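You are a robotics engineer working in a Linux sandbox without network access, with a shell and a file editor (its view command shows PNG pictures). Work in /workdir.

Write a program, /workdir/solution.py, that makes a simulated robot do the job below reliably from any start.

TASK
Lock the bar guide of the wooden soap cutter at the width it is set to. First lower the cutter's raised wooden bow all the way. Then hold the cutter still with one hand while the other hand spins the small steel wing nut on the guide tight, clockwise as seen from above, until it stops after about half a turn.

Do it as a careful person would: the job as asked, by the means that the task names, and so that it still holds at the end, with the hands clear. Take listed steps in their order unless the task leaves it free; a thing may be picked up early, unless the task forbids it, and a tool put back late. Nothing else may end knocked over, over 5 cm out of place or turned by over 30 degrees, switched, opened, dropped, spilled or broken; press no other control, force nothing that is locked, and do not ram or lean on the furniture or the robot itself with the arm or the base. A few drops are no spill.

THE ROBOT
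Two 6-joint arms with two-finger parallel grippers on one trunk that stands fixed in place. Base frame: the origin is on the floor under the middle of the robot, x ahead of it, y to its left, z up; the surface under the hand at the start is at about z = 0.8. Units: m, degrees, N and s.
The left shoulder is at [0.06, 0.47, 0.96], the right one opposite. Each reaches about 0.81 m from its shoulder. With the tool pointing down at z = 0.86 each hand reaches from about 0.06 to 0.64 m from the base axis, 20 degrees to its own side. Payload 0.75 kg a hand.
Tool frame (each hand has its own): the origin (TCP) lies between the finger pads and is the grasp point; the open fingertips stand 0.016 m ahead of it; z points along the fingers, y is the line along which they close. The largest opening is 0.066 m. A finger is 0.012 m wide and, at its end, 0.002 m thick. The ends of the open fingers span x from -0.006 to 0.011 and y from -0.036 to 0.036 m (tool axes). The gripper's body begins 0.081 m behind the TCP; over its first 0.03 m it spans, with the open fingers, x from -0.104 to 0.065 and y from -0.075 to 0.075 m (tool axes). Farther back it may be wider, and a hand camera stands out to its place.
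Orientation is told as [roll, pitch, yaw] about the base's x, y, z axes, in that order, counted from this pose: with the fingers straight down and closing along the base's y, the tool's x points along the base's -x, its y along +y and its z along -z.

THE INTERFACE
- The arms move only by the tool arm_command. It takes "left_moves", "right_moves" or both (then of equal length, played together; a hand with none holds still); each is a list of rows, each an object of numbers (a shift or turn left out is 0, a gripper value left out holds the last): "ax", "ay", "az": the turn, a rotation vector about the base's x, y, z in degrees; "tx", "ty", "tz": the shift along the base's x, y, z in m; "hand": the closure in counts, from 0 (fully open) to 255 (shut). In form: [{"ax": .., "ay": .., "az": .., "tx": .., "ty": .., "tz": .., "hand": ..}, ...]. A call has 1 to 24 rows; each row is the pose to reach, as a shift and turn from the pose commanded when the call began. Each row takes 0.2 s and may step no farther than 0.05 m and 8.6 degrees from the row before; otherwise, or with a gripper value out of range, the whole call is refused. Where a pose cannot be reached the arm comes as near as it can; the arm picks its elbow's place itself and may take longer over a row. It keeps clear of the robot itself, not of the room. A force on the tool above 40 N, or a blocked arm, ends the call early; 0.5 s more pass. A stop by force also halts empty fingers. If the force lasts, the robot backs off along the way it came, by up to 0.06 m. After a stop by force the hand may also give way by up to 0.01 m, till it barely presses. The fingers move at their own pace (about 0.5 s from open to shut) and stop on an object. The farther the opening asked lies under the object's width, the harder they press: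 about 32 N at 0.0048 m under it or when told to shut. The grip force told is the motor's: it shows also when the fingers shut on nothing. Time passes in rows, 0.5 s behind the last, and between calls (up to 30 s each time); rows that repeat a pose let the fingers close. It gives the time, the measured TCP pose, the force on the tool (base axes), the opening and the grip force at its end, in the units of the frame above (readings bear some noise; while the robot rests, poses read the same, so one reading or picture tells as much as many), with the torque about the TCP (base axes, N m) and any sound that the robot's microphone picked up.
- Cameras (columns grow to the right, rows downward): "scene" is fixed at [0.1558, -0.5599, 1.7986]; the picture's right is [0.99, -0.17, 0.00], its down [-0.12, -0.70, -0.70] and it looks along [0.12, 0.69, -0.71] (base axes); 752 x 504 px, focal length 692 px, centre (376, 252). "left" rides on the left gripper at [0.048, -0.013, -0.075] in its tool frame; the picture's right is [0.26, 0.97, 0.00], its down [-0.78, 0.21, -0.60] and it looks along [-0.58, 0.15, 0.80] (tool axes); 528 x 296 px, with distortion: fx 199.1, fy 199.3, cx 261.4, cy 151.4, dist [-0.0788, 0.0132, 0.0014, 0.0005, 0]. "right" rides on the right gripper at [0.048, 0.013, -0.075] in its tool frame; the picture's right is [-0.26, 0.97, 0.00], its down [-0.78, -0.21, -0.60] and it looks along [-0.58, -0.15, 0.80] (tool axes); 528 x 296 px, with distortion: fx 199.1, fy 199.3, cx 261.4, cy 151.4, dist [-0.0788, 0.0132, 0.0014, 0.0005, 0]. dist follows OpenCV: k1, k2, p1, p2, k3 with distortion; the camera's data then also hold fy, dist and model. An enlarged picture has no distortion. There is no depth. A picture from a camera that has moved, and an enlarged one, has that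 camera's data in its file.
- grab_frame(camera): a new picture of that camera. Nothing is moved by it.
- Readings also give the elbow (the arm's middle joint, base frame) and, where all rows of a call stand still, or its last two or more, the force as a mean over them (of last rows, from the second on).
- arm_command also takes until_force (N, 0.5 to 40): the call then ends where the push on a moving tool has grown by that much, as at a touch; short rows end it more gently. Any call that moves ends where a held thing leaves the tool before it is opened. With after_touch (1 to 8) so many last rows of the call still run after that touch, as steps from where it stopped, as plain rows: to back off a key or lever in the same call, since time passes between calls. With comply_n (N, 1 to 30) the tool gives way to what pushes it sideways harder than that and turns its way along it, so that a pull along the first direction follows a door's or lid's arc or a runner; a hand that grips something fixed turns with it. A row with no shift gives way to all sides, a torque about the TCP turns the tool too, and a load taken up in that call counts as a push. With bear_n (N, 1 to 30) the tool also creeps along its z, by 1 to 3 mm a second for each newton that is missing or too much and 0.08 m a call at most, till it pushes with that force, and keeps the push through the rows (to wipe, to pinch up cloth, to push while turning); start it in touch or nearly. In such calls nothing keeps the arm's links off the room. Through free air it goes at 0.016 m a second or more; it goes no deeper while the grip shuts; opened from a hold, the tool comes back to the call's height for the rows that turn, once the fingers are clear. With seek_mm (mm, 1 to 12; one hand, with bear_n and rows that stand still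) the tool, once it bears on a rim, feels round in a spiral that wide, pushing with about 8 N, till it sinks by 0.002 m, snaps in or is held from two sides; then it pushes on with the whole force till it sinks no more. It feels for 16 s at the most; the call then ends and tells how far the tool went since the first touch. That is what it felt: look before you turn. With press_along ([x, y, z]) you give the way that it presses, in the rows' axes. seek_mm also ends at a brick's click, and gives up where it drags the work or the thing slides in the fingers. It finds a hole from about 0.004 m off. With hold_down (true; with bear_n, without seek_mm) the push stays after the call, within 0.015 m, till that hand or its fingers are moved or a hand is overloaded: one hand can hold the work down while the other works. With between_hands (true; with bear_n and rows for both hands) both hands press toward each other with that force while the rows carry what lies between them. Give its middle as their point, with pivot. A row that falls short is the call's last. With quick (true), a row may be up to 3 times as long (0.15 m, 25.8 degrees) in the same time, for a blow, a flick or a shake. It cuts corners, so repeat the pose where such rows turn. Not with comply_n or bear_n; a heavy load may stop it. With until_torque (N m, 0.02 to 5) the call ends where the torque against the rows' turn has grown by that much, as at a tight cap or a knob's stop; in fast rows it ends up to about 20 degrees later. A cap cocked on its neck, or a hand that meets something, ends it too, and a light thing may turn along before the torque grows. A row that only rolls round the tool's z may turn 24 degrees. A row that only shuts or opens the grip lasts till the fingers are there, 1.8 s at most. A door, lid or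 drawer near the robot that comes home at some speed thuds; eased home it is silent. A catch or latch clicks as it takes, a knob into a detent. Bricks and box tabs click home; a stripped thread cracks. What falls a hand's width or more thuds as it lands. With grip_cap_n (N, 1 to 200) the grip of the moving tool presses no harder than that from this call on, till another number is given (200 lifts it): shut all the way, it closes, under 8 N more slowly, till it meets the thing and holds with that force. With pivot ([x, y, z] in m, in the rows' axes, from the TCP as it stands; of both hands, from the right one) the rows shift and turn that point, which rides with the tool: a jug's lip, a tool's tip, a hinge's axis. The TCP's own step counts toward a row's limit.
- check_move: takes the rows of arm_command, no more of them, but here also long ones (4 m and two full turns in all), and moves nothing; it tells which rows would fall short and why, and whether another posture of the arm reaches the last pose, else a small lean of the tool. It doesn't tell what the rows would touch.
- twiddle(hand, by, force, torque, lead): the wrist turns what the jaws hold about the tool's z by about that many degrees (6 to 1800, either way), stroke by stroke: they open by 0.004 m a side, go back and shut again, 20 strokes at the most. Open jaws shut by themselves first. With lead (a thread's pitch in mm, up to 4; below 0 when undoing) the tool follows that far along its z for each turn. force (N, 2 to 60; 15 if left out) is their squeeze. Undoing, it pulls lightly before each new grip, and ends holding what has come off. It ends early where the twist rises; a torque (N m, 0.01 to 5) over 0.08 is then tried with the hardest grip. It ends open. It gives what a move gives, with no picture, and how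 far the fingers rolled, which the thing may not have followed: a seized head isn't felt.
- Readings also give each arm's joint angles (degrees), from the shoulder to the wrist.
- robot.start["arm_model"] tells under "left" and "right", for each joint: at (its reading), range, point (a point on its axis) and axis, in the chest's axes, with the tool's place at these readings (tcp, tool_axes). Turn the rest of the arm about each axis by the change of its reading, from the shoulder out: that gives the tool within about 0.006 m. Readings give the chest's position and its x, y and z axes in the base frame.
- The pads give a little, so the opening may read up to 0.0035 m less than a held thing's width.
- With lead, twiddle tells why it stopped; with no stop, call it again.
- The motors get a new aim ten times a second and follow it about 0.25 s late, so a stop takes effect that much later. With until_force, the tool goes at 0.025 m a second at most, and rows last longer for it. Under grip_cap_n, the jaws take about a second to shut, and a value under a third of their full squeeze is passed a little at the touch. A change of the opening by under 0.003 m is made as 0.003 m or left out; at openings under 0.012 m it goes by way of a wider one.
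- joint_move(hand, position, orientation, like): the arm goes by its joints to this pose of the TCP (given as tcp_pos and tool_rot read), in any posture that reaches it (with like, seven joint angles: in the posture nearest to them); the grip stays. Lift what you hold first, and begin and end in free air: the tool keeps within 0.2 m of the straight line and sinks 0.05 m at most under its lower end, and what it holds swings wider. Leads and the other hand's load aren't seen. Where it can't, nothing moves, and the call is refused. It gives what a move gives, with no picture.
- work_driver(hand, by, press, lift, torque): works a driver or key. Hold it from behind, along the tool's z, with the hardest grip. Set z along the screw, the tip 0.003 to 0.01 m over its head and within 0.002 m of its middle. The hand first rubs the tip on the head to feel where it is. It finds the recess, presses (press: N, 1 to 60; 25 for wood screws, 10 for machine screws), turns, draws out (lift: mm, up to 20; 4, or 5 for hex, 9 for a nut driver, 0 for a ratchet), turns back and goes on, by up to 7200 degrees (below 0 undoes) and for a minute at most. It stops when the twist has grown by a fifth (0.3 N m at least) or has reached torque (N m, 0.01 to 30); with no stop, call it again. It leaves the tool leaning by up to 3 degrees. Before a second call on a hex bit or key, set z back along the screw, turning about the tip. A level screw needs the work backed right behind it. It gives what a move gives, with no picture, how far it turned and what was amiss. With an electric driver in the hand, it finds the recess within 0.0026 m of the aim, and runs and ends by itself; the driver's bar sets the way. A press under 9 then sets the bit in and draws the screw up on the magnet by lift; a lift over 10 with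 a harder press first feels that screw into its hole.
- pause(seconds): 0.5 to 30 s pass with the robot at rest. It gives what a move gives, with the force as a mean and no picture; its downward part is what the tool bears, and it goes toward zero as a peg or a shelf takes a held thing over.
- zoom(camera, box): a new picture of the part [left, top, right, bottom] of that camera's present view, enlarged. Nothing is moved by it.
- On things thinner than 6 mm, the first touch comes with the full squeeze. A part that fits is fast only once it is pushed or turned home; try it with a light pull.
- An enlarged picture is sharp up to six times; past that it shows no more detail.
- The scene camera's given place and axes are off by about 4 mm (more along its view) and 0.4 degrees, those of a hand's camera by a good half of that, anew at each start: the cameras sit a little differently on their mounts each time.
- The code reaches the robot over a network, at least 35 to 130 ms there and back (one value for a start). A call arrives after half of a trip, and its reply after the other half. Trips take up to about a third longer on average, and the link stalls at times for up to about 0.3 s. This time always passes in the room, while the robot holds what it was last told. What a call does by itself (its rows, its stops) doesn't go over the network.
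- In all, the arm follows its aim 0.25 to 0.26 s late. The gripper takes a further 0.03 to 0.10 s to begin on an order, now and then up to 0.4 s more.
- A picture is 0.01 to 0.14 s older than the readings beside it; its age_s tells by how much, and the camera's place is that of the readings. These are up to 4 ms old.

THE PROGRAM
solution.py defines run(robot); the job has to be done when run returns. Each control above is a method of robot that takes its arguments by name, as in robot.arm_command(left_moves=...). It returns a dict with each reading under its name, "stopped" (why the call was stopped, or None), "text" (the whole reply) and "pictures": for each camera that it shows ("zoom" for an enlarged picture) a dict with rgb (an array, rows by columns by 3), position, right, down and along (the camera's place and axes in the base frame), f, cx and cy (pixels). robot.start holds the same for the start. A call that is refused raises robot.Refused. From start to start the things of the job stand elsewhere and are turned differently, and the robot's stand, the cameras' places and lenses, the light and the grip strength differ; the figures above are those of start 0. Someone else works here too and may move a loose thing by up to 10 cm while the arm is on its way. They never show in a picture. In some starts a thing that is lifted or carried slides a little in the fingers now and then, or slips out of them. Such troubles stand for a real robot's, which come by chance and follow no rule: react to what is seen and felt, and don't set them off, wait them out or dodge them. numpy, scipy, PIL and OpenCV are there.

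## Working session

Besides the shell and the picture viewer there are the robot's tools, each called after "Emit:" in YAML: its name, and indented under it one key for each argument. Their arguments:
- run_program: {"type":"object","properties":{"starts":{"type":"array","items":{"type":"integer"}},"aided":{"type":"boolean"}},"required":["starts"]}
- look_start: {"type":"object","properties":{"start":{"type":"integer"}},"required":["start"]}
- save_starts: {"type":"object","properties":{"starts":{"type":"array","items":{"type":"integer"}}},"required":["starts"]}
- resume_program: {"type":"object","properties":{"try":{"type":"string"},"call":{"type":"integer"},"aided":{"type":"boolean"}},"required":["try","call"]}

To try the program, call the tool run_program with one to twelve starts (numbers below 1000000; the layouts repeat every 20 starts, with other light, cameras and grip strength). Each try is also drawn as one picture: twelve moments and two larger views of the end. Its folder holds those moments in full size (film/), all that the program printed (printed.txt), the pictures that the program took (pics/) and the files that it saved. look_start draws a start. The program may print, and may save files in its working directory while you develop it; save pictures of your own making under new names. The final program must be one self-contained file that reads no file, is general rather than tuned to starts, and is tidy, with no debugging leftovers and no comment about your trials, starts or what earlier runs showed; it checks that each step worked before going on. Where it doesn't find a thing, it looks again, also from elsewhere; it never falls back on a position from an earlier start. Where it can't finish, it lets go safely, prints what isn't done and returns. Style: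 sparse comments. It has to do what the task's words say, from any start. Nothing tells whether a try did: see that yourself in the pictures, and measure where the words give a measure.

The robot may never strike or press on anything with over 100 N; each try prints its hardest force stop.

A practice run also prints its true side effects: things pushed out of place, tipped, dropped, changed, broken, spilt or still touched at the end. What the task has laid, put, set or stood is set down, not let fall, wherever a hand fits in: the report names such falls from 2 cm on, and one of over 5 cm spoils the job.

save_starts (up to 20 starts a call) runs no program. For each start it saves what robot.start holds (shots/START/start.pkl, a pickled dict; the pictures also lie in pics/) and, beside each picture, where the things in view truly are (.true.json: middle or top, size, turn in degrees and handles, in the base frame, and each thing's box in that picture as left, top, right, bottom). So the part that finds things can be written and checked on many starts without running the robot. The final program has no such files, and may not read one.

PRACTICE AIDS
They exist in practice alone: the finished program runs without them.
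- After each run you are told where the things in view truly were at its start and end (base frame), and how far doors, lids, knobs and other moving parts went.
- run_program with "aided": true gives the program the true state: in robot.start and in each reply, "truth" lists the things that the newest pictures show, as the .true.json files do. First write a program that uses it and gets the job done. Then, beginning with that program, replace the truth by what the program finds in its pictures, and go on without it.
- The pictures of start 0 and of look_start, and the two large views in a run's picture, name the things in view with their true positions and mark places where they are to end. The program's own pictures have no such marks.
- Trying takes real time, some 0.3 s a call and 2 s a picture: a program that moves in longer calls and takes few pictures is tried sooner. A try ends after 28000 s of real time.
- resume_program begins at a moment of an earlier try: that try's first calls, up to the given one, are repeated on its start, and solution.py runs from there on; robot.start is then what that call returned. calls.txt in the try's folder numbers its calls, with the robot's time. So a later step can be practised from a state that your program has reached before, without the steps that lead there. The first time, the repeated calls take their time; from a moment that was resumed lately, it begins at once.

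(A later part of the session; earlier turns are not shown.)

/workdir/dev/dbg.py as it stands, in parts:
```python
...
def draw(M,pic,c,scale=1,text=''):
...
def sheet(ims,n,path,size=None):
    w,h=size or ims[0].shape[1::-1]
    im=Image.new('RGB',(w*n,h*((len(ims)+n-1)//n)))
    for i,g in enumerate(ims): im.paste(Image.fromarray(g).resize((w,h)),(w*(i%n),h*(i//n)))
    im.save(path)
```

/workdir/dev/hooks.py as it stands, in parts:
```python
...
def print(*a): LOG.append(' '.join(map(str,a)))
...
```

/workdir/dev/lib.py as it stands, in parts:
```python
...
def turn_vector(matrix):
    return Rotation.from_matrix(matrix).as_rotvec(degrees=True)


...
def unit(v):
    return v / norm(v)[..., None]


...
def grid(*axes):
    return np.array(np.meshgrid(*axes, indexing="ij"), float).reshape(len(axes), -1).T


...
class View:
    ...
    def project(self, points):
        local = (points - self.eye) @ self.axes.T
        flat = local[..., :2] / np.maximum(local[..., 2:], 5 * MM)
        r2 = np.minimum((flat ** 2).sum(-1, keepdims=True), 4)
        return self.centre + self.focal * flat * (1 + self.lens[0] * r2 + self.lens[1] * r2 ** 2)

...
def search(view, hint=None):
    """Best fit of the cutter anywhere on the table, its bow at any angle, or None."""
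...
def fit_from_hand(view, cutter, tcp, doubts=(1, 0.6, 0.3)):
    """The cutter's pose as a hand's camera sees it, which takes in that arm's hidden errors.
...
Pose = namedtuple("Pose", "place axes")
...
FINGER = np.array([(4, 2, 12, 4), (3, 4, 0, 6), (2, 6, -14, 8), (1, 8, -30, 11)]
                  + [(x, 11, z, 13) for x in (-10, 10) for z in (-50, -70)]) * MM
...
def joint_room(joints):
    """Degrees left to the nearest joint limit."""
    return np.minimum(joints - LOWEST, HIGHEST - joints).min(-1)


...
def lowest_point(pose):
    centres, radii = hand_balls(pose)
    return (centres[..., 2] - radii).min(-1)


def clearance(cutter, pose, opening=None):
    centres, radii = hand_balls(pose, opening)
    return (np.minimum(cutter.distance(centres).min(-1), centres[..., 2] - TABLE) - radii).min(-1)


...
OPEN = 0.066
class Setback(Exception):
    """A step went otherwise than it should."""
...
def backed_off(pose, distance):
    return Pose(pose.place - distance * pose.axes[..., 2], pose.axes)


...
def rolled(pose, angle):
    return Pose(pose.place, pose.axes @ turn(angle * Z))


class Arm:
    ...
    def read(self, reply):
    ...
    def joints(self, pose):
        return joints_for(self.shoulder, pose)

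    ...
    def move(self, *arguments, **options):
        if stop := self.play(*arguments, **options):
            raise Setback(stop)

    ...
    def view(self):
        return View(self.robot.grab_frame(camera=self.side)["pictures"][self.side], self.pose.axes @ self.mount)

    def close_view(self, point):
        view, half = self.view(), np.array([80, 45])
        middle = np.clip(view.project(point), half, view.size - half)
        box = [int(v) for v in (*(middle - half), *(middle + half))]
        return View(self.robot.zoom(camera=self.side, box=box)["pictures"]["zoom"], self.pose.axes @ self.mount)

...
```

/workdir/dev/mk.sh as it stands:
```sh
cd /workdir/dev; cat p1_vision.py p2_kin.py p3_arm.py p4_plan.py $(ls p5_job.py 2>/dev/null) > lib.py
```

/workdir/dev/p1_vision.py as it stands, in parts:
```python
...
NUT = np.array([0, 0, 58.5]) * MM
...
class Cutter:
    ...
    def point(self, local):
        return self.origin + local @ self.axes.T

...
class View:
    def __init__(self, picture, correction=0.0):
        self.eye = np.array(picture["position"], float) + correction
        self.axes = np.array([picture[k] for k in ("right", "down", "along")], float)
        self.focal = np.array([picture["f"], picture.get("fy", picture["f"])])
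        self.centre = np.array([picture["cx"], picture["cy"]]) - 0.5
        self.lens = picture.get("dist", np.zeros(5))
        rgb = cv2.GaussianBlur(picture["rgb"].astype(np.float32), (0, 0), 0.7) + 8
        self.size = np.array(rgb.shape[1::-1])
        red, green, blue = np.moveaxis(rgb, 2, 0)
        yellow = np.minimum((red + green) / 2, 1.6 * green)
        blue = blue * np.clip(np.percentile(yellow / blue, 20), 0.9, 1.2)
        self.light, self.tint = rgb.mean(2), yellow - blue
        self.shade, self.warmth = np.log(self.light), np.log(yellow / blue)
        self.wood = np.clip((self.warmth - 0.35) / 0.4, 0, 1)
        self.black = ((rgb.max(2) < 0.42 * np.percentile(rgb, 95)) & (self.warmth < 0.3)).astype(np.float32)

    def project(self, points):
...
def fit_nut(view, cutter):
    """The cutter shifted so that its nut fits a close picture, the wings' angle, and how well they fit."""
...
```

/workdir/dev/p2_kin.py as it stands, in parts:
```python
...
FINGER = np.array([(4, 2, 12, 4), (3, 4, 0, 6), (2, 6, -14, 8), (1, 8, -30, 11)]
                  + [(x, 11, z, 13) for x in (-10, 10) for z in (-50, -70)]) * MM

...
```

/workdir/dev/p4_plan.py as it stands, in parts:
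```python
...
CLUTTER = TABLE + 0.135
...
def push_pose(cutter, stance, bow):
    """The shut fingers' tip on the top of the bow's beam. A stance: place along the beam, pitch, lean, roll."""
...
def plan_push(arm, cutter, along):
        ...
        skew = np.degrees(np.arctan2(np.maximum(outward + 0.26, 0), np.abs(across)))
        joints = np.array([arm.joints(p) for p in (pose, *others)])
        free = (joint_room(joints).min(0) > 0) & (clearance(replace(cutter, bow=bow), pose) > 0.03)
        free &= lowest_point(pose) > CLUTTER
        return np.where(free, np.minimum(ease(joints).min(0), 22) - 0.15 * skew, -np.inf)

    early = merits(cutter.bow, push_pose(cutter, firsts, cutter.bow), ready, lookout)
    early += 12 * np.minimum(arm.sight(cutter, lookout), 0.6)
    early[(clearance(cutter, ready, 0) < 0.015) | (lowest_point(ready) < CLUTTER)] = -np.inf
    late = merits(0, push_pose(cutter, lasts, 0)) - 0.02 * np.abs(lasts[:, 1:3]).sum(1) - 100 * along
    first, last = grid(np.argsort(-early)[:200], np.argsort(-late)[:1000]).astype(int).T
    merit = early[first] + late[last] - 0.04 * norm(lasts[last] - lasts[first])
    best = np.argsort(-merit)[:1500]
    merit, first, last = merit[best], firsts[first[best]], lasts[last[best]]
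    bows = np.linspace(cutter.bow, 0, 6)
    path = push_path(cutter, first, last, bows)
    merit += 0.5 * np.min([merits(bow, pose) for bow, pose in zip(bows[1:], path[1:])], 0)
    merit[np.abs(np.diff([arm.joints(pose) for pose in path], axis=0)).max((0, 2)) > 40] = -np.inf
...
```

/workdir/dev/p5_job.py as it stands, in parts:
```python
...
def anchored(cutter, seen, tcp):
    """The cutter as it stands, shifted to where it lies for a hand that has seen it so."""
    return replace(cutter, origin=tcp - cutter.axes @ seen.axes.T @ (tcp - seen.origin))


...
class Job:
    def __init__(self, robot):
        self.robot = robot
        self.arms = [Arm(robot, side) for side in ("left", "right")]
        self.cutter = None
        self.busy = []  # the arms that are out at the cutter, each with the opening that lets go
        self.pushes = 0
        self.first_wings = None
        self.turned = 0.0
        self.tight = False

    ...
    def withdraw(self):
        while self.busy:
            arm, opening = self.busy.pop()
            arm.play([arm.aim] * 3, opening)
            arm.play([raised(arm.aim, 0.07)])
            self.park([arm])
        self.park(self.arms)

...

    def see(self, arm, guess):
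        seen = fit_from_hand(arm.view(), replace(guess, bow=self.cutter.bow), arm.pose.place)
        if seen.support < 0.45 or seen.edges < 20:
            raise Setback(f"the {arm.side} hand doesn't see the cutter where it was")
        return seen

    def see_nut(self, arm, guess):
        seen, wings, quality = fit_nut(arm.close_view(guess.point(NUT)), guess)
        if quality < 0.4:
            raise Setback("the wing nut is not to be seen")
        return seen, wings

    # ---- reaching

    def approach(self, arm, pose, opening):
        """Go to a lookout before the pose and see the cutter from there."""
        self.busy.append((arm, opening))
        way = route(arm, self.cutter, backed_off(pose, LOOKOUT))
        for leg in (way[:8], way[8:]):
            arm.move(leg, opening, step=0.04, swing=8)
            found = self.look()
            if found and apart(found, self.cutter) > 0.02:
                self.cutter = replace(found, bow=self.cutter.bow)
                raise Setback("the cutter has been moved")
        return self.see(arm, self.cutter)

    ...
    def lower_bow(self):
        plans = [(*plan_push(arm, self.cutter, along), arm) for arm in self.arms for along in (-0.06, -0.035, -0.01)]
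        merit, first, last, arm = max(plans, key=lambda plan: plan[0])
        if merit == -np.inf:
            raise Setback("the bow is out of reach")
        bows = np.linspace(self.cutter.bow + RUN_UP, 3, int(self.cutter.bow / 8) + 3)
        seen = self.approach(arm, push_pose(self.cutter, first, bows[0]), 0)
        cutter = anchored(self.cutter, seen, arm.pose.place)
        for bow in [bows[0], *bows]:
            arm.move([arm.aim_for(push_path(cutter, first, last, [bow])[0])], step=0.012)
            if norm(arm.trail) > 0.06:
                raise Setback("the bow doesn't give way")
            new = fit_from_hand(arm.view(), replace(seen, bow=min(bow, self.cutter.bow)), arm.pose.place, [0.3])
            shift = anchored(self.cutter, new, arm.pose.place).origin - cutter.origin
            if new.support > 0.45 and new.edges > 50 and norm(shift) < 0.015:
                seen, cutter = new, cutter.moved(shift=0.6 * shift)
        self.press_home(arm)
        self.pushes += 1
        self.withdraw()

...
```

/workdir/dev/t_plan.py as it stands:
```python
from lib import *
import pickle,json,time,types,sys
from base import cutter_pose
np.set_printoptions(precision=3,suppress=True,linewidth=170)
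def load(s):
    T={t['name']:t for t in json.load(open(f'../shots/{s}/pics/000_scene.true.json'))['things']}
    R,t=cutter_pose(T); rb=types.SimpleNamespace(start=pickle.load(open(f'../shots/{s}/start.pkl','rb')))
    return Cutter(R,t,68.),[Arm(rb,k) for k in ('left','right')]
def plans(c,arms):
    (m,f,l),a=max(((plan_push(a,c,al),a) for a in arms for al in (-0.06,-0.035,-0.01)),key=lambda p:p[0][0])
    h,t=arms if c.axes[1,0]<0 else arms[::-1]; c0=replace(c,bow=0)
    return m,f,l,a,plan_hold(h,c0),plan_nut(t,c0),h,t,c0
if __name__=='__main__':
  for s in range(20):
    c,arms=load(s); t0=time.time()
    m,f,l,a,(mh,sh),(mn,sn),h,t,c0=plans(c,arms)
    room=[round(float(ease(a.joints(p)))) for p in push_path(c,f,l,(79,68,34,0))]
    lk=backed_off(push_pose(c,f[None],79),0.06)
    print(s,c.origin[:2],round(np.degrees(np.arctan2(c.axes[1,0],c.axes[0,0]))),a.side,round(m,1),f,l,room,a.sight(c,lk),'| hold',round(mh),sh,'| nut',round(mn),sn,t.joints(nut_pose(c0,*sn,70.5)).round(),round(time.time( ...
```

Emit:
run_program:
  starts: [100,101,102,103,104,105,106,107,108,109]

```text
start 100: the program ran to its end; ended at 136 s after 98 calls; force stops 0; side effects: none; picture: runs/019_start100/film.png
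truly, at the start (base frame, m): cutter bow middle [0.49, 0.148, 0.948], turned to 68.0 degrees (shut 0.0, open 68.0); wooden soap cutter middle [0.357, 0.218, 0.858], turned -89.0 degrees; wing nut middle [0.369, 0.06, 0.854], turned to 180.0 degrees (shut 0.0, open 360.0); silicone loaf mould middle [0.598, -0.513, 0.835], turned -89.0 degrees
truly, at the end (base frame, m): cutter bow middle [0.364, 0.147, 0.919], turned to -0.0 degrees (shut 0.0, open 68.0); wooden soap cutter middle [0.358, 0.22, 0.858], turned -89.0 degrees; wing nut middle [0.37, 0.062, 0.854], turned to 0.0 degrees (shut 0.0, open 360.0)
truly, parts that move: cutter bow turns from 0 (shut) to 68 (open) degrees: 68 at the start, -0 to 68 on the way, -0 at the end; wing nut turns from 0 (shut) to 360 (open) degrees: 180 at the start, -0 to 180 on the way, 0 at the end; kitchen scale tare button slides from 0 (shut) to 2 (open) mm: -0 at the start, -0 to -0 on the way, -0 at the end
The bow is down and the wing nut is tight.

start 101: the program ran to its end; ended at 169 s after 124 calls; force stops 0; side effects: none; picture: runs/019_start101/film.png
truly, at the start (base frame, m): cutter bow middle [0.33, 0.009, 0.948], turned to 68.0 degrees (shut 0.0, open 68.0); wooden soap cutter middle [0.454, -0.076, 0.858], turned 85.0 degrees; wing nut middle [0.46, 0.083, 0.854], turned to 180.0 degrees (shut 0.0, open 360.0)
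truly, at the end (base frame, m): cutter bow middle [0.456, -0.002, 0.919], turned to -0.0 degrees (shut 0.0, open 68.0); wooden soap cutter middle [0.454, -0.075, 0.858], turned 85.0 degrees; wing nut middle [0.461, 0.083, 0.854], turned to 0.0 degrees (shut 0.0, open 360.0)
truly, parts that move: cutter bow turns from 0 (shut) to 68 (open) degrees: 68 at the start, -0 to 68 on the way, -0 at the end; wing nut turns from 0 (shut) to 360 (open) degrees: 180 at the start, -0 to 180.7 on the way, 0 at the end; kitchen scale tare button slides from 0 (shut) to 2 (open) mm: -0 at the start, -0 to -0 on the way, -0 at the end; alcohol spray bottle trigger turns from 0 (shut) to 20 (open) degrees: -0 at the start, -0 to -0 on the way, -0 at the end
The bow is down and the wing nut is tight.

start 102: the program ran to its end; ended at 173 s after 141 calls; force stops 0; side effects: none; picture: runs/019_start102/film.png
truly, at the start (base frame, m): cutter bow middle [0.387, 0.005, 0.948], turned to 68.0 degrees (shut 0.0, open 68.0); wooden soap cutter middle [0.517, -0.07, 0.858], turned 89.0 degrees; wing nut middle [0.511, 0.089, 0.854], turned to 180.0 degrees (shut 0.0, open 360.0)
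truly, at the end (base frame, m): cutter bow middle [0.519, 0.002, 0.919], turned to -0.0 degrees (shut 0.0, open 68.0); wooden soap cutter middle [0.521, -0.071, 0.858], turned 88.0 degrees; wing nut middle [0.518, 0.087, 0.854], turned to 0.0 degrees (shut 0.0, open 360.0)
truly, parts that move: cutter bow turns from 0 (shut) to 68 (open) degrees: 68 at the start, -0 to 68 on the way, -0 at the end; wing nut turns from 0 (shut) to 360 (open) degrees: 180 at the start, 0 to 180 on the way, 0 at the end
The bow is down and the wing nut is tight.

start 103: the program ran to its end; ended at 131 s after 96 calls; force stops 0; side effects: none; picture: runs/019_start103/film.png
truly, at the start (base frame, m): cutter bow middle [0.496, 0.178, 0.948], turned to 68.0 degrees (shut 0.0, open 68.0); wooden soap cutter middle [0.365, 0.25, 0.858], turned -90.0 degrees; wing nut middle [0.373, 0.092, 0.854], turned to 180.0 degrees (shut 0.0, open 360.0); steel measuring tablespoon middle [0.542, 0.539, 0.804], turned -82.0 degrees; lavender oil bottle cap middle [0.65, 0.485, 0.88], turned -80.0 degrees; silicone loaf mould middle [0.548, -0.563, 0.835], turned -89.0 degrees
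truly, at the end (base frame, m): cutter bow middle [0.37, 0.179, 0.919], turned to -0.0 degrees (shut 0.0, open 68.0); wooden soap cutter middle [0.365, 0.252, 0.858], turned -90.0 degrees; wing nut middle [0.374, 0.094, 0.854], turned to 0.0 degrees (shut 0.0, open 360.0); steel measuring tablespoon middle [0.542, 0.539, 0.804], turned -82.0 degrees; silicone loaf mould middle [0.548, -0.563, 0.835], turned -89.0 degrees
truly, parts that move: cutter bow turns from 0 (shut) to 68 (open) degrees: 68 at the start, -0 to 68 on the way, -0 at the end; wing nut turns from 0 (shut) to 360 (open) degrees: 180 at the start, -0 to 180 on the way, 0 at the end; alcohol spray bottle trigger turns from 0 (shut) to 20 (open) degrees: -0 at the start, -0 to -0 on the way, -0 at the end; mixing disc turns from 0 (shut) to 360 (open) degrees: 0 at the start, 0 to 0 on the way, 0 at the end
The bow is down and the wing nut is tight.

start 104: the program ran to its end; ended at 140 s after 98 calls; force stops 0; side effects: none; picture: runs/019_start104/film.png
truly, at the start (base frame, m): cutter bow middle [0.582, -0.031, 0.948], turned to 68.0 degrees (shut 0.0, open 68.0); wooden soap cutter middle [0.454, 0.048, 0.858], turned -93.0 degrees; wing nut middle [0.455, -0.111, 0.854], turned to 180.0 degrees (shut 0.0, open 360.0)
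truly, at the end (base frame, m): cutter bow middle [0.456, -0.025, 0.919], turned to -0.0 degrees (shut 0.0, open 68.0); wooden soap cutter middle [0.455, 0.048, 0.858], turned -92.0 degrees; wing nut middle [0.457, -0.11, 0.854], turned to 0.0 degrees (shut 0.0, open 360.0)
truly, parts that move: cutter bow turns from 0 (shut) to 68 (open) degrees: 68 at the start, -0 to 68 on the way, -0 at the end; wing nut turns from 0 (shut) to 360 (open) degrees: 180 at the start, -0 to 180 on the way, 0 at the end; alcohol spray bottle trigger turns from 0 (shut) to 20 (open) degrees: -0 at the start, -0 to -0 on the way, -0 at the end
The bow is down and the wing nut is tight.

start 105: the program ran to its end; ended at 169 s after 112 calls; force stops 0; side effects: none; picture: runs/019_start105/film.png
truly, at the start (base frame, m): cutter bow middle [0.449, -0.083, 0.948], turned to 68.0 degrees (shut 0.0, open 68.0); wooden soap cutter middle [0.341, 0.021, 0.858], turned -105.0 degrees; wing nut middle [0.309, -0.134, 0.854], turned to 180.0 degrees (shut 0.0, open 360.0); steel measuring tablespoon middle [0.542, 0.539, 0.804], turned -82.0 degrees; lavender oil bottle cap middle [0.65, 0.485, 0.88], turned -80.0 degrees; alcohol spray bottle trigger middle [0.71, 0.631, 0.98], turned to -0.0 degrees (shut 0.0, open 20.0); lavender oil bottle middle [0.65, 0.485, 0.842], turned -80.0 degrees; alcohol spray bottle middle [0.71, 0.6, 0.912], turned -90.0 degrees
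truly, at the end (base frame, m): cutter bow middle [0.327, -0.05, 0.919], turned to -0.0 degrees (shut 0.0, open 68.0); wooden soap cutter middle [0.341, 0.021, 0.858], turned -105.0 degrees; wing nut middle [0.308, -0.134, 0.854], turned to 0.0 degrees (shut 0.0, open 360.0); silicone loaf mould middle [0.548, -0.563, 0.835], turned -89.0 degrees
truly, parts that move: cutter bow turns from 0 (shut) to 68 (open) degrees: 68 at the start, -0 to 68 on the way, -0 at the end; wing nut turns from 0 (shut) to 360 (open) degrees: 180 at the start, -0 to 180 on the way, 0 at the end; alcohol spray bottle trigger turns from 0 (shut) to 20 (open) degrees: -0 at the start, -0 to -0 on the way, -0 at the end; mixing disc turns from 0 (shut) to 360 (open) degrees: 0 at the start, 0 to 0 on the way, 0 at the end
The bow is down and the wing nut is tight.

start 106: the program ran to its end; ended at 150 s after 95 calls; force stops 0; side effects: none; picture: runs/019_start106/film.png
truly, at the start (base frame, m): cutter bow middle [0.5, 0.19, 0.948], turned to 68.0 degrees (shut 0.0, open 68.0); wooden soap cutter middle [0.371, 0.268, 0.858], turned -92.0 degrees; wing nut middle [0.374, 0.109, 0.854], turned to 180.0 degrees (shut 0.0, open 360.0); steel measuring tablespoon middle [0.592, 0.589, 0.804], turned -82.0 degrees; silicone loaf mould middle [0.598, -0.513, 0.835], turned -89.0 degrees; lavender oil bottle cap middle [0.7, 0.535, 0.88], turned -80.0 degrees
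truly, at the end (base frame, m): cutter bow middle [0.374, 0.198, 0.919], turned to -0.0 degrees (shut 0.0, open 68.0); wooden soap cutter middle [0.371, 0.271, 0.858], turned -91.0 degrees; wing nut middle [0.376, 0.112, 0.854], turned to 0.0 degrees (shut 0.0, open 360.0)
truly, parts that move: cutter bow turns from 0 (shut) to 68 (open) degrees: 68 at the start, -0 to 68 on the way, -0 at the end; wing nut turns from 0 (shut) to 360 (open) degrees: 180 at the start, -0 to 180 on the way, 0 at the end; mixing disc turns from 0 (shut) to 360 (open) degrees: 0 at the start, 0 to 0 on the way, 0 at the end; kitchen scale tare button slides from 0 (shut) to 2 (open) mm: -0 at the start, -0 to -0 on the way, -0 at the end
The bow is down and the wing nut is tight.

start 107: the program ran to its end; ended at 273 s after 104 calls; force stops 0; side effects: none; picture: runs/019_start107/film.png
truly, at the start (base frame, m): cutter bow middle [0.502, 0.064, 0.948], turned to 68.0 degrees (shut 0.0, open 68.0); wooden soap cutter middle [0.366, 0.127, 0.858], turned -86.0 degrees; wing nut middle [0.386, -0.03, 0.854], turned to 180.0 degrees (shut 0.0, open 360.0)
truly, at the end (base frame, m): cutter bow middle [0.502, 0.064, 0.948], turned to 68.0 degrees (shut 0.0, open 68.0); wooden soap cutter middle [0.366, 0.127, 0.858], turned -86.0 degrees; wing nut middle [0.386, -0.03, 0.854], turned to 180.0 degrees (shut 0.0, open 360.0)
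truly, parts that move: cutter bow turns from 0 (shut) to 68 (open) degrees: 68 at the start, 68 to 68 on the way, 68 at the end; wing nut turns from 0 (shut) to 360 (open) degrees: 180 at the start, 180 to 180 on the way, 180 at the end
Setback: the left hand doesn't see the cutter where it was
Setback: the left hand doesn't see the cutter where it was
Setback: the left hand doesn't see the cutter where it was
Setback: the left hand doesn't see the cutter where it was
Setback: the left hand doesn't see the cutter where it was
Setback: the left hand doesn't see the cutter where it was
Setback: the left hand doesn't see the cutter where it was
Setback: the left hand doesn't see the cutter where it was
Setback: the left hand doesn't see the cutter where it was
Setback: the left hand doesn't see the cutter where it was
Not done: lowering the bow and tightening the wing nut

start 108: the program ran to its end; ended at 143 s after 109 calls; force stops 0; side effects: none; picture: runs/019_start108/film.png
truly, at the start (base frame, m): cutter bow middle [0.211, 0.067, 0.948], turned to 68.0 degrees (shut 0.0, open 68.0); wooden soap cutter middle [0.338, -0.013, 0.858], turned 87.0 degrees; wing nut middle [0.338, 0.146, 0.854], turned to 180.0 degrees (shut 0.0, open 360.0); silicone loaf mould middle [0.548, -0.513, 0.835], turned -89.0 degrees
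truly, at the end (base frame, m): cutter bow middle [0.337, 0.06, 0.919], turned to -0.0 degrees (shut 0.0, open 68.0); wooden soap cutter middle [0.338, -0.013, 0.858], turned 87.0 degrees; wing nut middle [0.338, 0.146, 0.854], turned to 0.0 degrees (shut 0.0, open 360.0); silicone loaf mould middle [0.548, -0.513, 0.835], turned -89.0 degrees
truly, parts that move: cutter bow turns from 0 (shut) to 68 (open) degrees: 68 at the start, -0 to 68 on the way, -0 at the end; wing nut turns from 0 (shut) to 360 (open) degrees: 180 at the start, -0 to 180 on the way, 0 at the end
The bow is down and the wing nut is tight.

start 109: the program ran to its end; ended at 169 s after 122 calls; force stops 0; side effects: none; picture: runs/019_start109/film.png
truly, at the start (base frame, m): cutter bow middle [0.27, 0.0, 0.948], turned to 68.0 degrees (shut 0.0, open 68.0); wooden soap cutter middle [0.395, -0.082, 0.858], turned 86.0 degrees; wing nut middle [0.399, 0.077, 0.854], turned to 180.0 degrees (shut 0.0, open 360.0)
truly, at the end (base frame, m): cutter bow middle [0.398, -0.01, 0.919], turned to -0.0 degrees (shut 0.0, open 68.0); wooden soap cutter middle [0.397, -0.083, 0.858], turned 85.0 degrees; wing nut middle [0.401, 0.076, 0.854], turned to 0.0 degrees (shut 0.0, open 360.0)
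truly, parts that move: cutter bow turns from 0 (shut) to 68 (open) degrees: 68 at the start, -0 to 68 on the way, -0 at the end; wing nut turns from 0 (shut) to 360 (open) degrees: 180 at the start, -0 to 180 on the way, 0 at the end
The bow is down and the wing nut is tight.
```

```bash
cd /workdir/dev; ls ../runs/019_start107/pics | head -24 | tr '\n' ' '; cat > t107.py <<'E'
import glob, json, sys, numpy as np, lib, dbg
from lib import *
from PIL import Image
np.set_printoptions(precision=1,suppress=True,linewidth=190)
d=sys.argv[1]
def pic(p): return dict(json.load(open(p[:-3]+'json')),rgb=np.array(Image.open(p).convert('RGB')))
P=sorted(p for p in glob.glob(d+'/pics/*.png') if '/000_' not in p)
c=search(View(pic(P[0]))); ims=[dbg.draw(lib,pic(P[0]),c)]; print(c.origin,c.bow)
for p in [p for p in P if 'left' in p][:3]:
    j=pic(p); s=-1; cam=np.array([[-s*.26,.97,0],[-.78,-s*.21,-.6],[-.58,-s*.15,.8]])
    u,_,vt=np.linalg.svd(np.array([j[x] for x in('right','down','along')]).T@cam); R=u@vt
    tcp=j['position']-R@[.048,-.013,-.075]
    f=fit_from_hand(View(j),c,tcp); print(p,tcp*1000,f.support,f.edges,((tcp-f.origin)@f.axes-(tcp-c.origin)@c.axes)*1000,turn_vector(c.axes.T@f.axes))
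    ims+= [dbg.draw(lib,j,f,2)]
    if len(ims)==2: ims+=[dbg.draw(lib,j,c,2,'guess')]
dbg.sheet(ims[:4],2,'/workdir/pics/t107.png',(1056,592))
E
python t107.py ../runs/019_start107
```

```text
000_left.json 000_left.png 000_right.json 000_right.png 000_scene.json 000_scene.png 006_scene.json 006_scene.png 009_scene.json 009_scene.png 011_scene.json 011_scene.png 012_left.json 012_left.png 019_scene.json 019_scene.png 022_scene.json 022_scene.png 024_scene.json 024_scene.png 025_left.json 025_left.png 032_scene.json 032_scene.png [ 0.4 -0.   0.8] 67.77387072511446
../runs/019_start107/pics/012_left.png [ 540.7  121.8 1014.5] 0.4015151515151515 53 [-3.6  3.4  8.3] [ 0.6  2.2 -1.5]
../runs/019_start107/pics/025_left.png [ 540.3  120.8 1015.5] 0.390625 50 [-2.7  9.2  3.7] [1.8 2.7 1.6]
../runs/019_start107/pics/038_left.png [ 539.6  120.7 1015.7] 0.4198473282442748 55 [-3.6  7.   1.3] [ 2.   3.9 -0.3]
```

View /workdir/pics/t107.png

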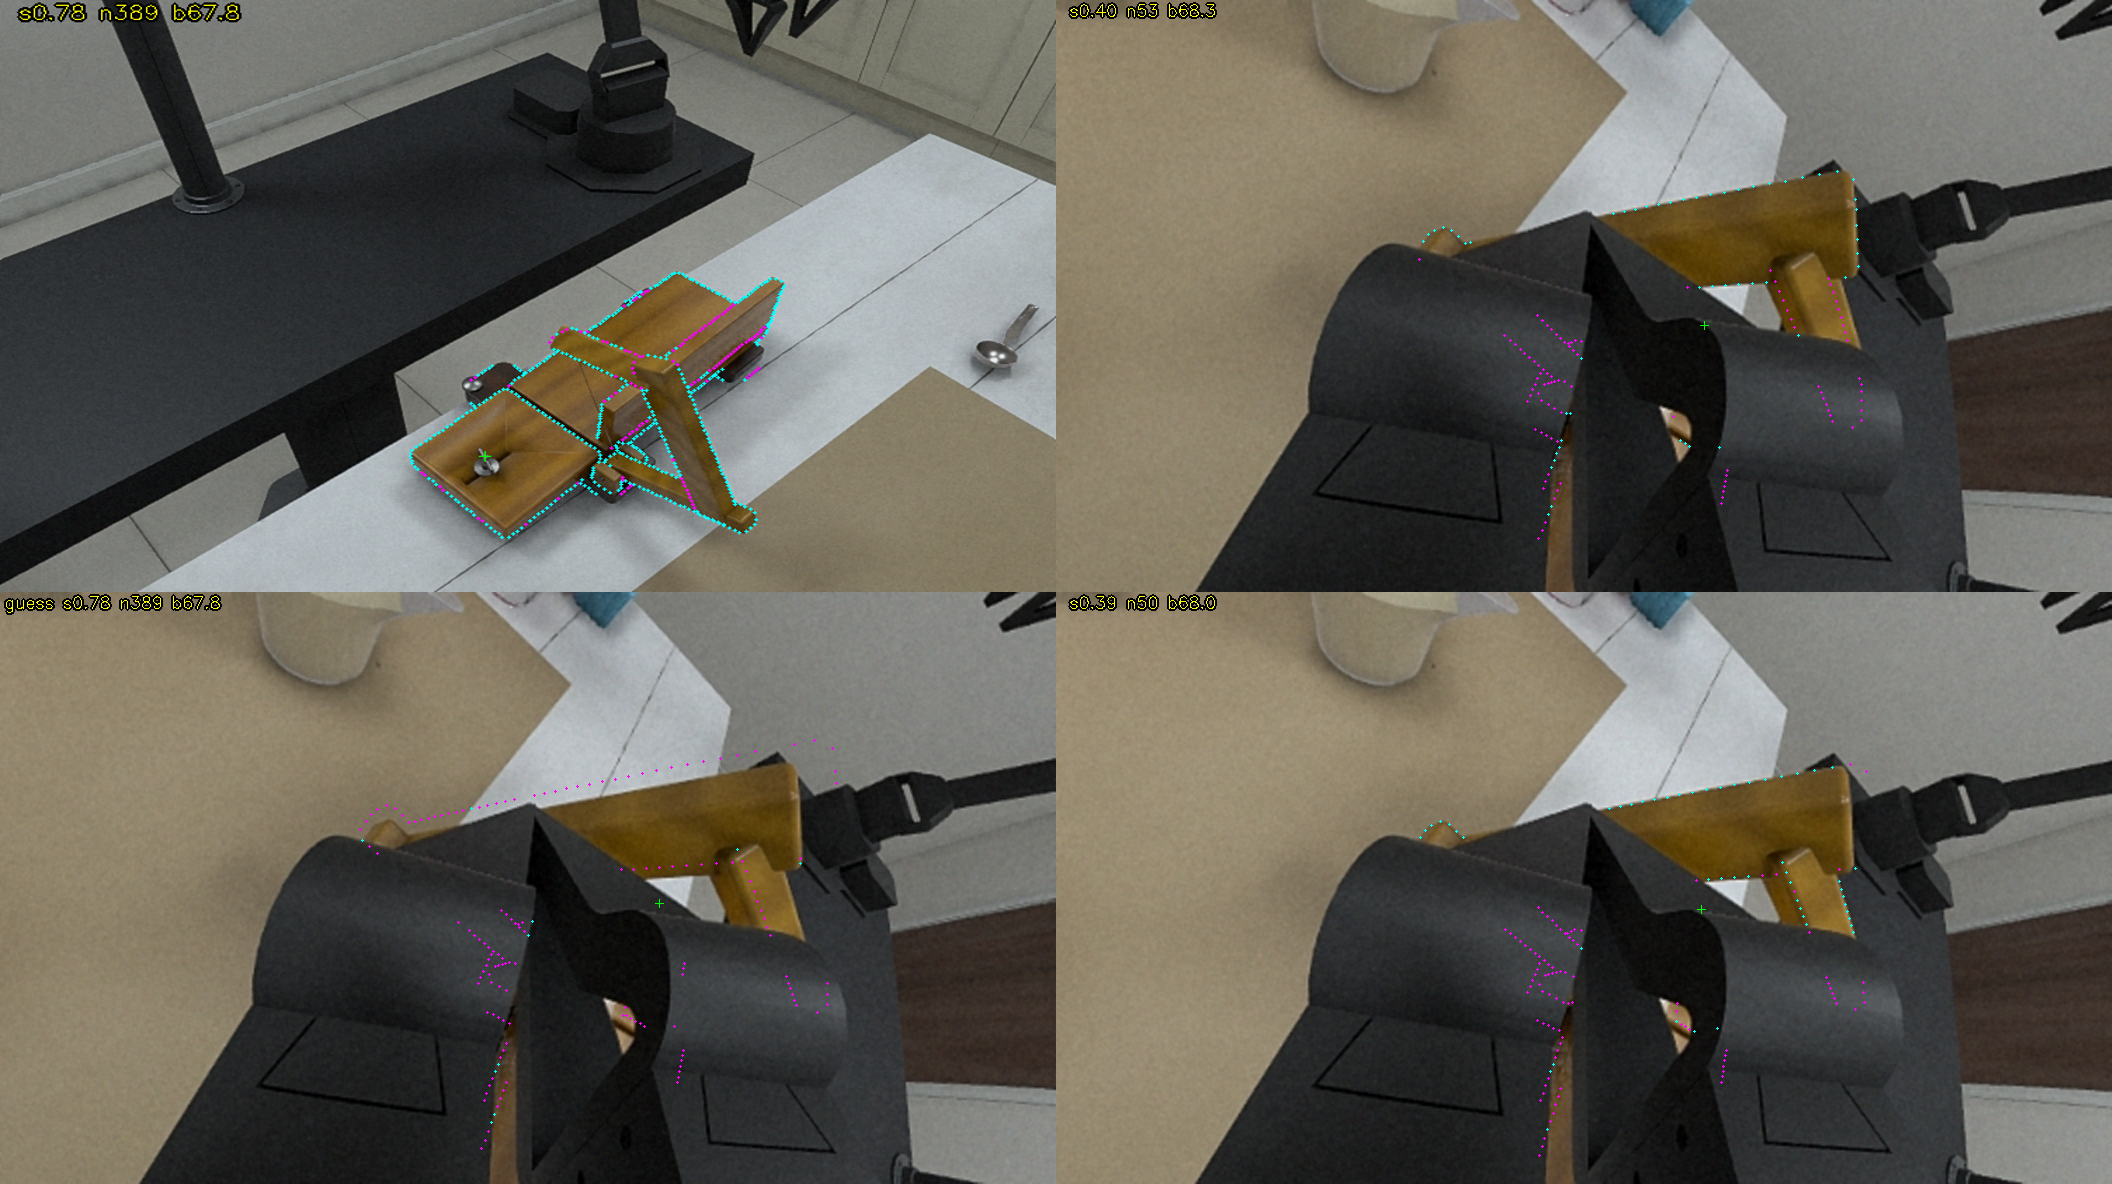

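```bash
cd /workdir/dev; cat > t_mask.py <<'E'
import glob, json, sys, numpy as np, lib, dbg, cv2
from lib import *
from PIL import Image
def pic(p): return dict(json.load(open(p[:-3]+'json')),rgb=np.array(Image.open(p).convert('RGB')))
ims=[]
def tool(j,p):
    s=-1 if 'left' in p else 1; cam=np.array([[-s*.26,.97,0],[-.78,-s*.21,-.6],[-.58,-s*.15,.8]])
    u,_,vt=np.linalg.svd(np.array([j[x] for x in('right','down','along')]).T@cam); R=u@vt
    return Pose(j['position']-R@[.048,s*.013,-.075],R)
for p,o in (('019_start107/pics/012_left.png',0),('019_start107/pics/000_left.png',.066),('019_start107/pics/000_right.png',.066),('016_start12/pics/065_right.png',.024),('016_start12/pics/055_left.png',.066),('016_start12/pics/012_left.png',0)):
    j=pic('../runs/'+p); v=View(j); T=tool(j,p); g=j['rgb'].copy()
    g[v.black>0]=g[v.black>0]*[.6,.6,2.5]
    for sg in (1,-1):
        f=(FINGER+[0,o/2,0,0])*[1,sg,1,1]
        pts=(f[:,None,:3]+f[:,None,3:]*unit(grid(*[(-1,-.3,.3,1)]*3))).reshape(-1,3)
        pts=T.place+pts@T.axes.T
        cv2.polylines(g,[cv2.convexHull(v.project(pts).astype(np.int32))],True,(0,255,0))
    ims.append(g)
dbg.sheet(ims,3,'/workdir/pics/mask.png')
E
python t_mask.py
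```

```text
(no output)
```

View /workdir/pics/mask.png

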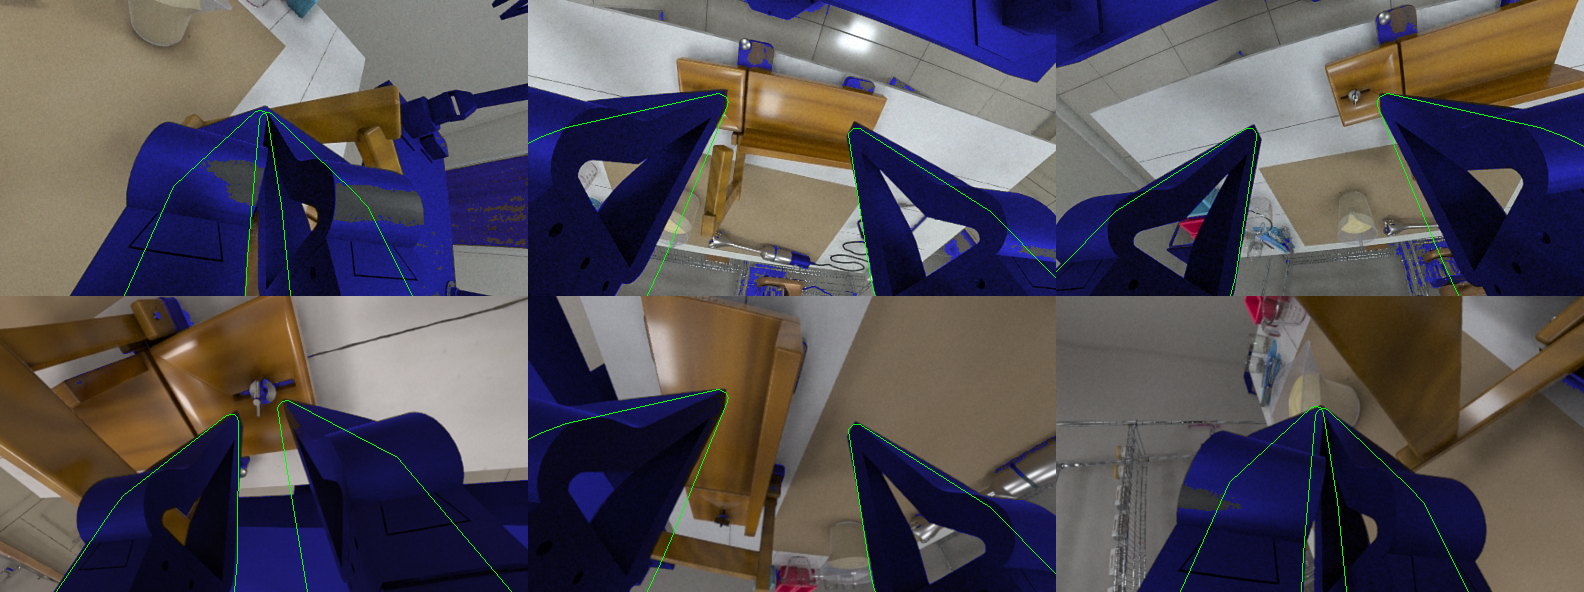

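```bash
cd /workdir/dev; python - <<'E'
def sub(path,old,new):
    s=open(path).read(); assert s.count(old)==1,(path,old,s.count(old)); open(path,'w').write(s.replace(old,new))
sub('p1_vision.py','''        self.black = ((rgb.max(2) < 0.42 * np.percentile(rgb, 95)) & (self.warmth < 0.3)).astype(np.float32)
''','''        grey = (self.warmth < 0.3).astype(np.float32)
        dark = grey * (rgb.max(2) < 0.42 * np.percentile(rgb, 95))
        self.black = grey * cv2.morphologyEx(dark, cv2.MORPH_CLOSE, np.ones((45, 45)))  # the robot, with its sheen
''')
sub('p2_kin.py','''[(x, 11, z, 13) for x in (-10, 10) for z in (-50, -70)]''','''[(x, y, z, 13) for x in (-8, 8) for y, z in ((12, -50), (24, -38), (12, -70), (28, -65))]''')
E
sh mk.sh; python t_mask.py
```

```text
(no output)
```

View /workdir/pics/mask.png

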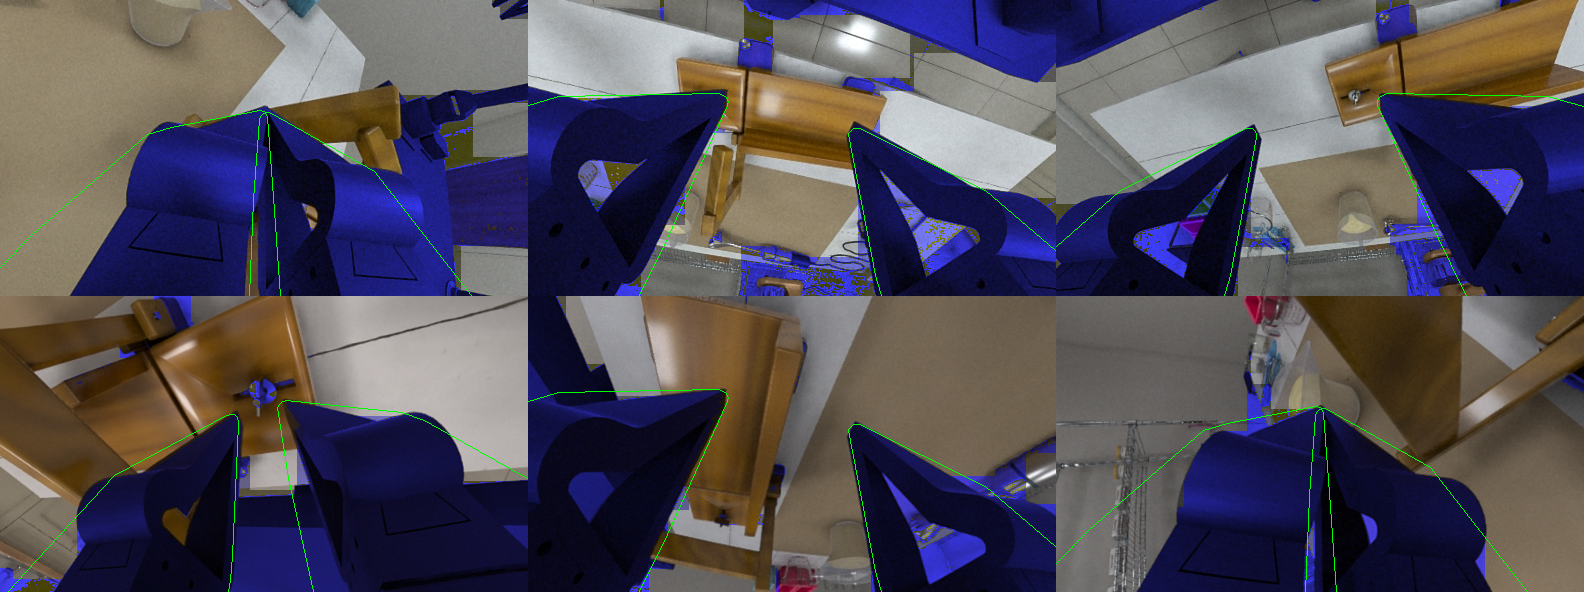

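```bash
cd /workdir/dev; python - <<'E'
def sub(path,old,new):
    s=open(path).read(); assert s.count(old)==1,(path,old,s.count(old)); open(path,'w').write(s.replace(old,new))
sub('p1_vision.py','''        dark = grey * (rgb.max(2) < 0.42 * np.percentile(rgb, 95))
''','''        dark = cv2.medianBlur(grey * (rgb.max(2) < 0.42 * np.percentile(rgb, 95)), 5)
''')
sub('p4_plan.py','''    early[(clearance(cutter, ready, 0) < 0.015) | (lowest_point(ready) < CLUTTER)] = -np.inf
''','''    gaps = np.minimum(clearance(cutter, ready, 0), clearance(cutter, lookout, OPEN))
    early[(gaps < 0.015) | (lowest_point(ready) < CLUTTER)] = -np.inf
''')
p='p5_job.py'
sub(p,'self.busy = []  #','self.busy = {}  #')
sub(p,'self.busy.pop()','self.busy.popitem()')
sub(p,'self.busy.append((arm, opening))','self.busy[arm] = opening')
sub(p,'''        seen = self.approach(arm, push_pose(self.cutter, first, bows[0]), 0)
        cutter = anchored(self.cutter, seen, arm.pose.place)
''','''        seen = self.approach(arm, push_pose(self.cutter, first, bows[0]), OPEN)
        cutter = anchored(self.cutter, seen, arm.pose.place)
        self.busy[arm] = 0
        arm.move([arm.aim] * 3, 0)
''')
s=open(p).read()
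a=s.index('    def see(self'); b=s.index('    # ---- reaching')
s=s[:a]+'''    def viewpoints(self, arm):
        """Offer the hand's present place, then take it to places farther back and rolled aside."""
        yield
        back = backed_off(arm.aim, 0.03)
        for pose in (back, rolled(back, 45), rolled(back, -45)):
            if joint_room(arm.joints(pose)) > 0 and clearance(self.cutter, pose, arm.opening) > 0.012:
                arm.move([back, pose])
                yield

    def see(self, arm, guess):
        for _ in self.viewpoints(arm):
            seen = fit_from_hand(arm.view(), replace(guess, bow=self.cutter.bow), arm.pose.place)
            if seen.support > 0.48 and seen.edges > 20:
                return seen
        raise Setback(f"the {arm.side} hand doesn't see the cutter where it was")

    def see_nut(self, arm, guess):
        for _ in self.viewpoints(arm):
            seen, wings, quality = fit_nut(arm.close_view(guess.point(NUT)), guess)
            if quality > 0.4:
                return seen, wings
        raise Setback("the wing nut is not to be seen")

'''+s[b:]
open(p,'w').write(s)
E
sh mk.sh; python t107.py ../runs/019_start107; OMP_NUM_THREADS=1 python t_plan.py
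```

```text
[ 0.4 -0.   0.8] 67.78659844737537
../runs/019_start107/pics/012_left.png [ 540.7  121.8 1014.5] 0.7066666666666667 53 [-3.8  6.5  1.2] [ 1.6  4.  -0.3]
../runs/019_start107/pics/025_left.png [ 540.3  120.8 1015.5] 0.6438356164383562 47 [3.1 7.  0.2] [2.6 3.  3.4]
../runs/019_start107/pics/038_left.png [ 539.6  120.7 1015.7] 0.6842105263157895 52 [-3.2  7.8  3. ] [1.8 3.2 1.1]
0 [0.369 0.06 ] -89 left 67.0 [ -0.04   0.   -50.   150.  ] [ -0.06   0.   -40.   150.  ] [26, 34, 38, 22] [0.688] | hold 30 [ -0.095   0.    -10.      0.   ] | nut 8 [12. 18.] [60. 54. 52. -1. 52. 77.] 4.4
1 [0.46  0.083] 85 right 66.8 [ -0.04 -40.   -20.   120.  ] [ -0.06 -40.   -20.   120.  ] [31, 33, 29, 22] [0.713] | hold 30 [ -0.095   0.    -15.      0.   ] | nut 17 [-3. 10.] [-42.  51.  55.  -7.  65. 165.] 4.2
2 [0.511 0.089] 89 left 59.4 [ -0.015   0.     40.    -90.   ] [ -0.035 -30.     60.    -90.   ] [25, 30, 23, 20] [0.787] | hold 30 [ -0.095   0.    -15.      0.   ] | nut 12 [-9. 12.] [-39.  54.  51.  -5.  61. 164.] 4.1
3 [0.373 0.092] -90 left 67.2 [ -0.04   0.   -50.   150.  ] [ -0.06   0.   -50.   150.  ] [26, 35, 41, 27] [0.688] | hold 30 [ -0.095   0.    -10.      0.   ] | nut 1 [15. 24.] [61. 57. 49. -1. 46. 78.] 4.2
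4 [ 0.455 -0.111] -93 right 34.8 [-0.04 40.   70.   60.  ] [ -0.06 -10.    40.    60.  ] [2, 15, 23, 36] [0.1] | hold 30 [ -0.095   0.    -20.      0.   ] | nut 20 [0. 8.] [40. 48. 60.  6. 66. 60.] 4.4
5 [ 0.309 -0.134] -105 right 67.4 [-0.04  0.   30.   30.  ] [-0.06  0.   20.   30.  ] [25, 29, 41, 34] [0.713] | hold 30 [ -0.095   0.    -10.      0.   ] | nut 20 [0. 8.] [52. 27. 96.  4. 49. 84.] 4.4
6 [0.374 0.109] -92 left 66.7 [ -0.04   0.   -50.   -60.  ] [ -0.06   0.   -40.   -60.  ] [23, 22, 24, 24] [0.575] | hold 30 [ -0.095   0.    -10.      0.   ] | nut -3 [15. 28.] [61. 58. 48.  0. 43. 79.] 4.4
7 [ 0.386 -0.03 ] -86 left 64.4 [ -0.04  10.   -60.   150.  ] [ -0.06   0.   -30.   150.  ] [25, 30, 27, 27] [0.537] | hold 30 [ -0.095   0.    -10.      0.   ] | nut 19 [3. 8.] [52. 49. 58.  3. 64. 66.] 4.4
8 [0.338 0.146] 87 left 67.8 [ -0.04 -10.    10.   -30.  ] [ -0.06 -10.    10.   -30.  ] [31, 35, 40, 30] [0.8] | hold 30 [ -0.095   0.    -15.      0.   ] | nut 20 [0. 8.] [-47.  30.  92.  -7.  53. 160.] 4.4
9 [0.399 0.077] 86 right 67.4 [  -0.04  -10.    -30.   -150.  ] [  -0.06  -10.    -30.   -150.  ] [24, 27, 34, 22] [0.8] | hold 30 [ -0.095   0.    -15.      0.   ] | nut 20 [0. 8.] [-47.  46.  65.  -7.  64. 159.] 4.3
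10 [ 0.311 -0.042] -104 right 66.8 [  -0.04    0.     50.   -120.  ] [  -0.06    0.     30.   -120.  ] [24, 23, 26, 27] [0.75] | hold 30 [ -0.095   0.    -10.      0.   ] | nut 20 [0. 8.] [59. 40. 75.  3. 57. 91.] 4.2
11 [0.409 0.16 ] 82 left 67.6 [ -0.04 -10.    20.   -90.  ] [ -0.06 -10.    20.   -90.  ] [33, 37, 40, 23] [0.975] | hold 30 [ -0.095   0.    -15.      0.   ] | nut 20 [0. 8.] [-39.  37.  80.  -8.  59. 173.] 4.2
12 [ 0.391 -0.008] -89 left 63.2 [ -0.04  10.   -70.   120.  ] [ -0.06   0.   -30.   120.  ] [23, 30, 30, 29] [0.5] | hold 30 [ -0.095   0.    -10.      0.   ] | nut 17 [ 6. 10.] [54. 51. 55.  1. 62. 71.] 4.2
13 [0.377 0.278] 80 left 68.2 [ -0.04   0.     0.   -60.  ] [ -0.06   0.     0.   -60.  ] [45, 42, 38, 34] [0.775] | hold 30 [ -0.095   0.    -15.      0.   ] | nut 20 [0. 8.] [ -27.   23.  103.  -10.   52. -172.] 4.3
14 [0.35  0.041] -94 left 66.4 [ -0.04   0.   -60.   150.  ] [ -0.06   0.   -50.   150.  ] [26, 35, 38, 24] [0.637] | hold 30 [ -0.095   0.    -10.      0.   ] | nut 13 [ 6. 14.] [60. 53. 53.  1. 59. 83.] 4.6
15 [0.365 0.052] 102 right 67.4 [  -0.04  -20.    -20.   -120.  ] [  -0.06  -20.    -20.   -120.  ] [27, 30, 36, 24] [0.85] | hold 30 [ -0.095   0.    -15.      0.   ] | nut 20 [0. 8.] [-52.  44.  68.  -4.  61. 137.] 5.2
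16 [ 0.377 -0.168] -87 right 65.7 [ -0.04   0.    70.   -60.  ] [ -0.06   0.    60.   -60.  ] [22, 30, 36, 24] [0.738] | hold 30 [ -0.095   0.    -10.      0.   ] | nut 20 [0. 8.] [41. 32. 89.  8. 55. 53.] 4.5
17 [0.427 0.159] 89 left 67.6 [ -0.04 -30.     0.   120.  ] [ -0.06 -30.     0.   120.  ] [32, 36, 35, 23] [0.713] | hold 30 [ -0.095   0.    -15.      0.   ] | nut 20 [0. 8.] [-37.  39.  77.  -7.  60. 167.] 4.3
18 [ 0.322 -0.056] -95 right 66.1 [  -0.04    0.     60.   -120.  ] [  -0.06    0.     30.   -120.  ] [22, 26, 25, 27] [0.688] | hold 30 [ -0.095   0.    -10.      0.   ] | nut 20 [0. 8.] [56. 39. 76.  5. 58. 78.] 4.3
19 [0.414 0.014] 81 right 67.6 [  -0.04  -20.    -10.   -120.  ] [  -0.06  -20.    -10.   -120.  ] [33, 38, 33, 26] [0.925] | hold 30 [ -0.095   0.    -15.      0.   ] | nut 14 [-6. 12.] [-50.  53.  53.  -6.  62. 161.] 4.3
```

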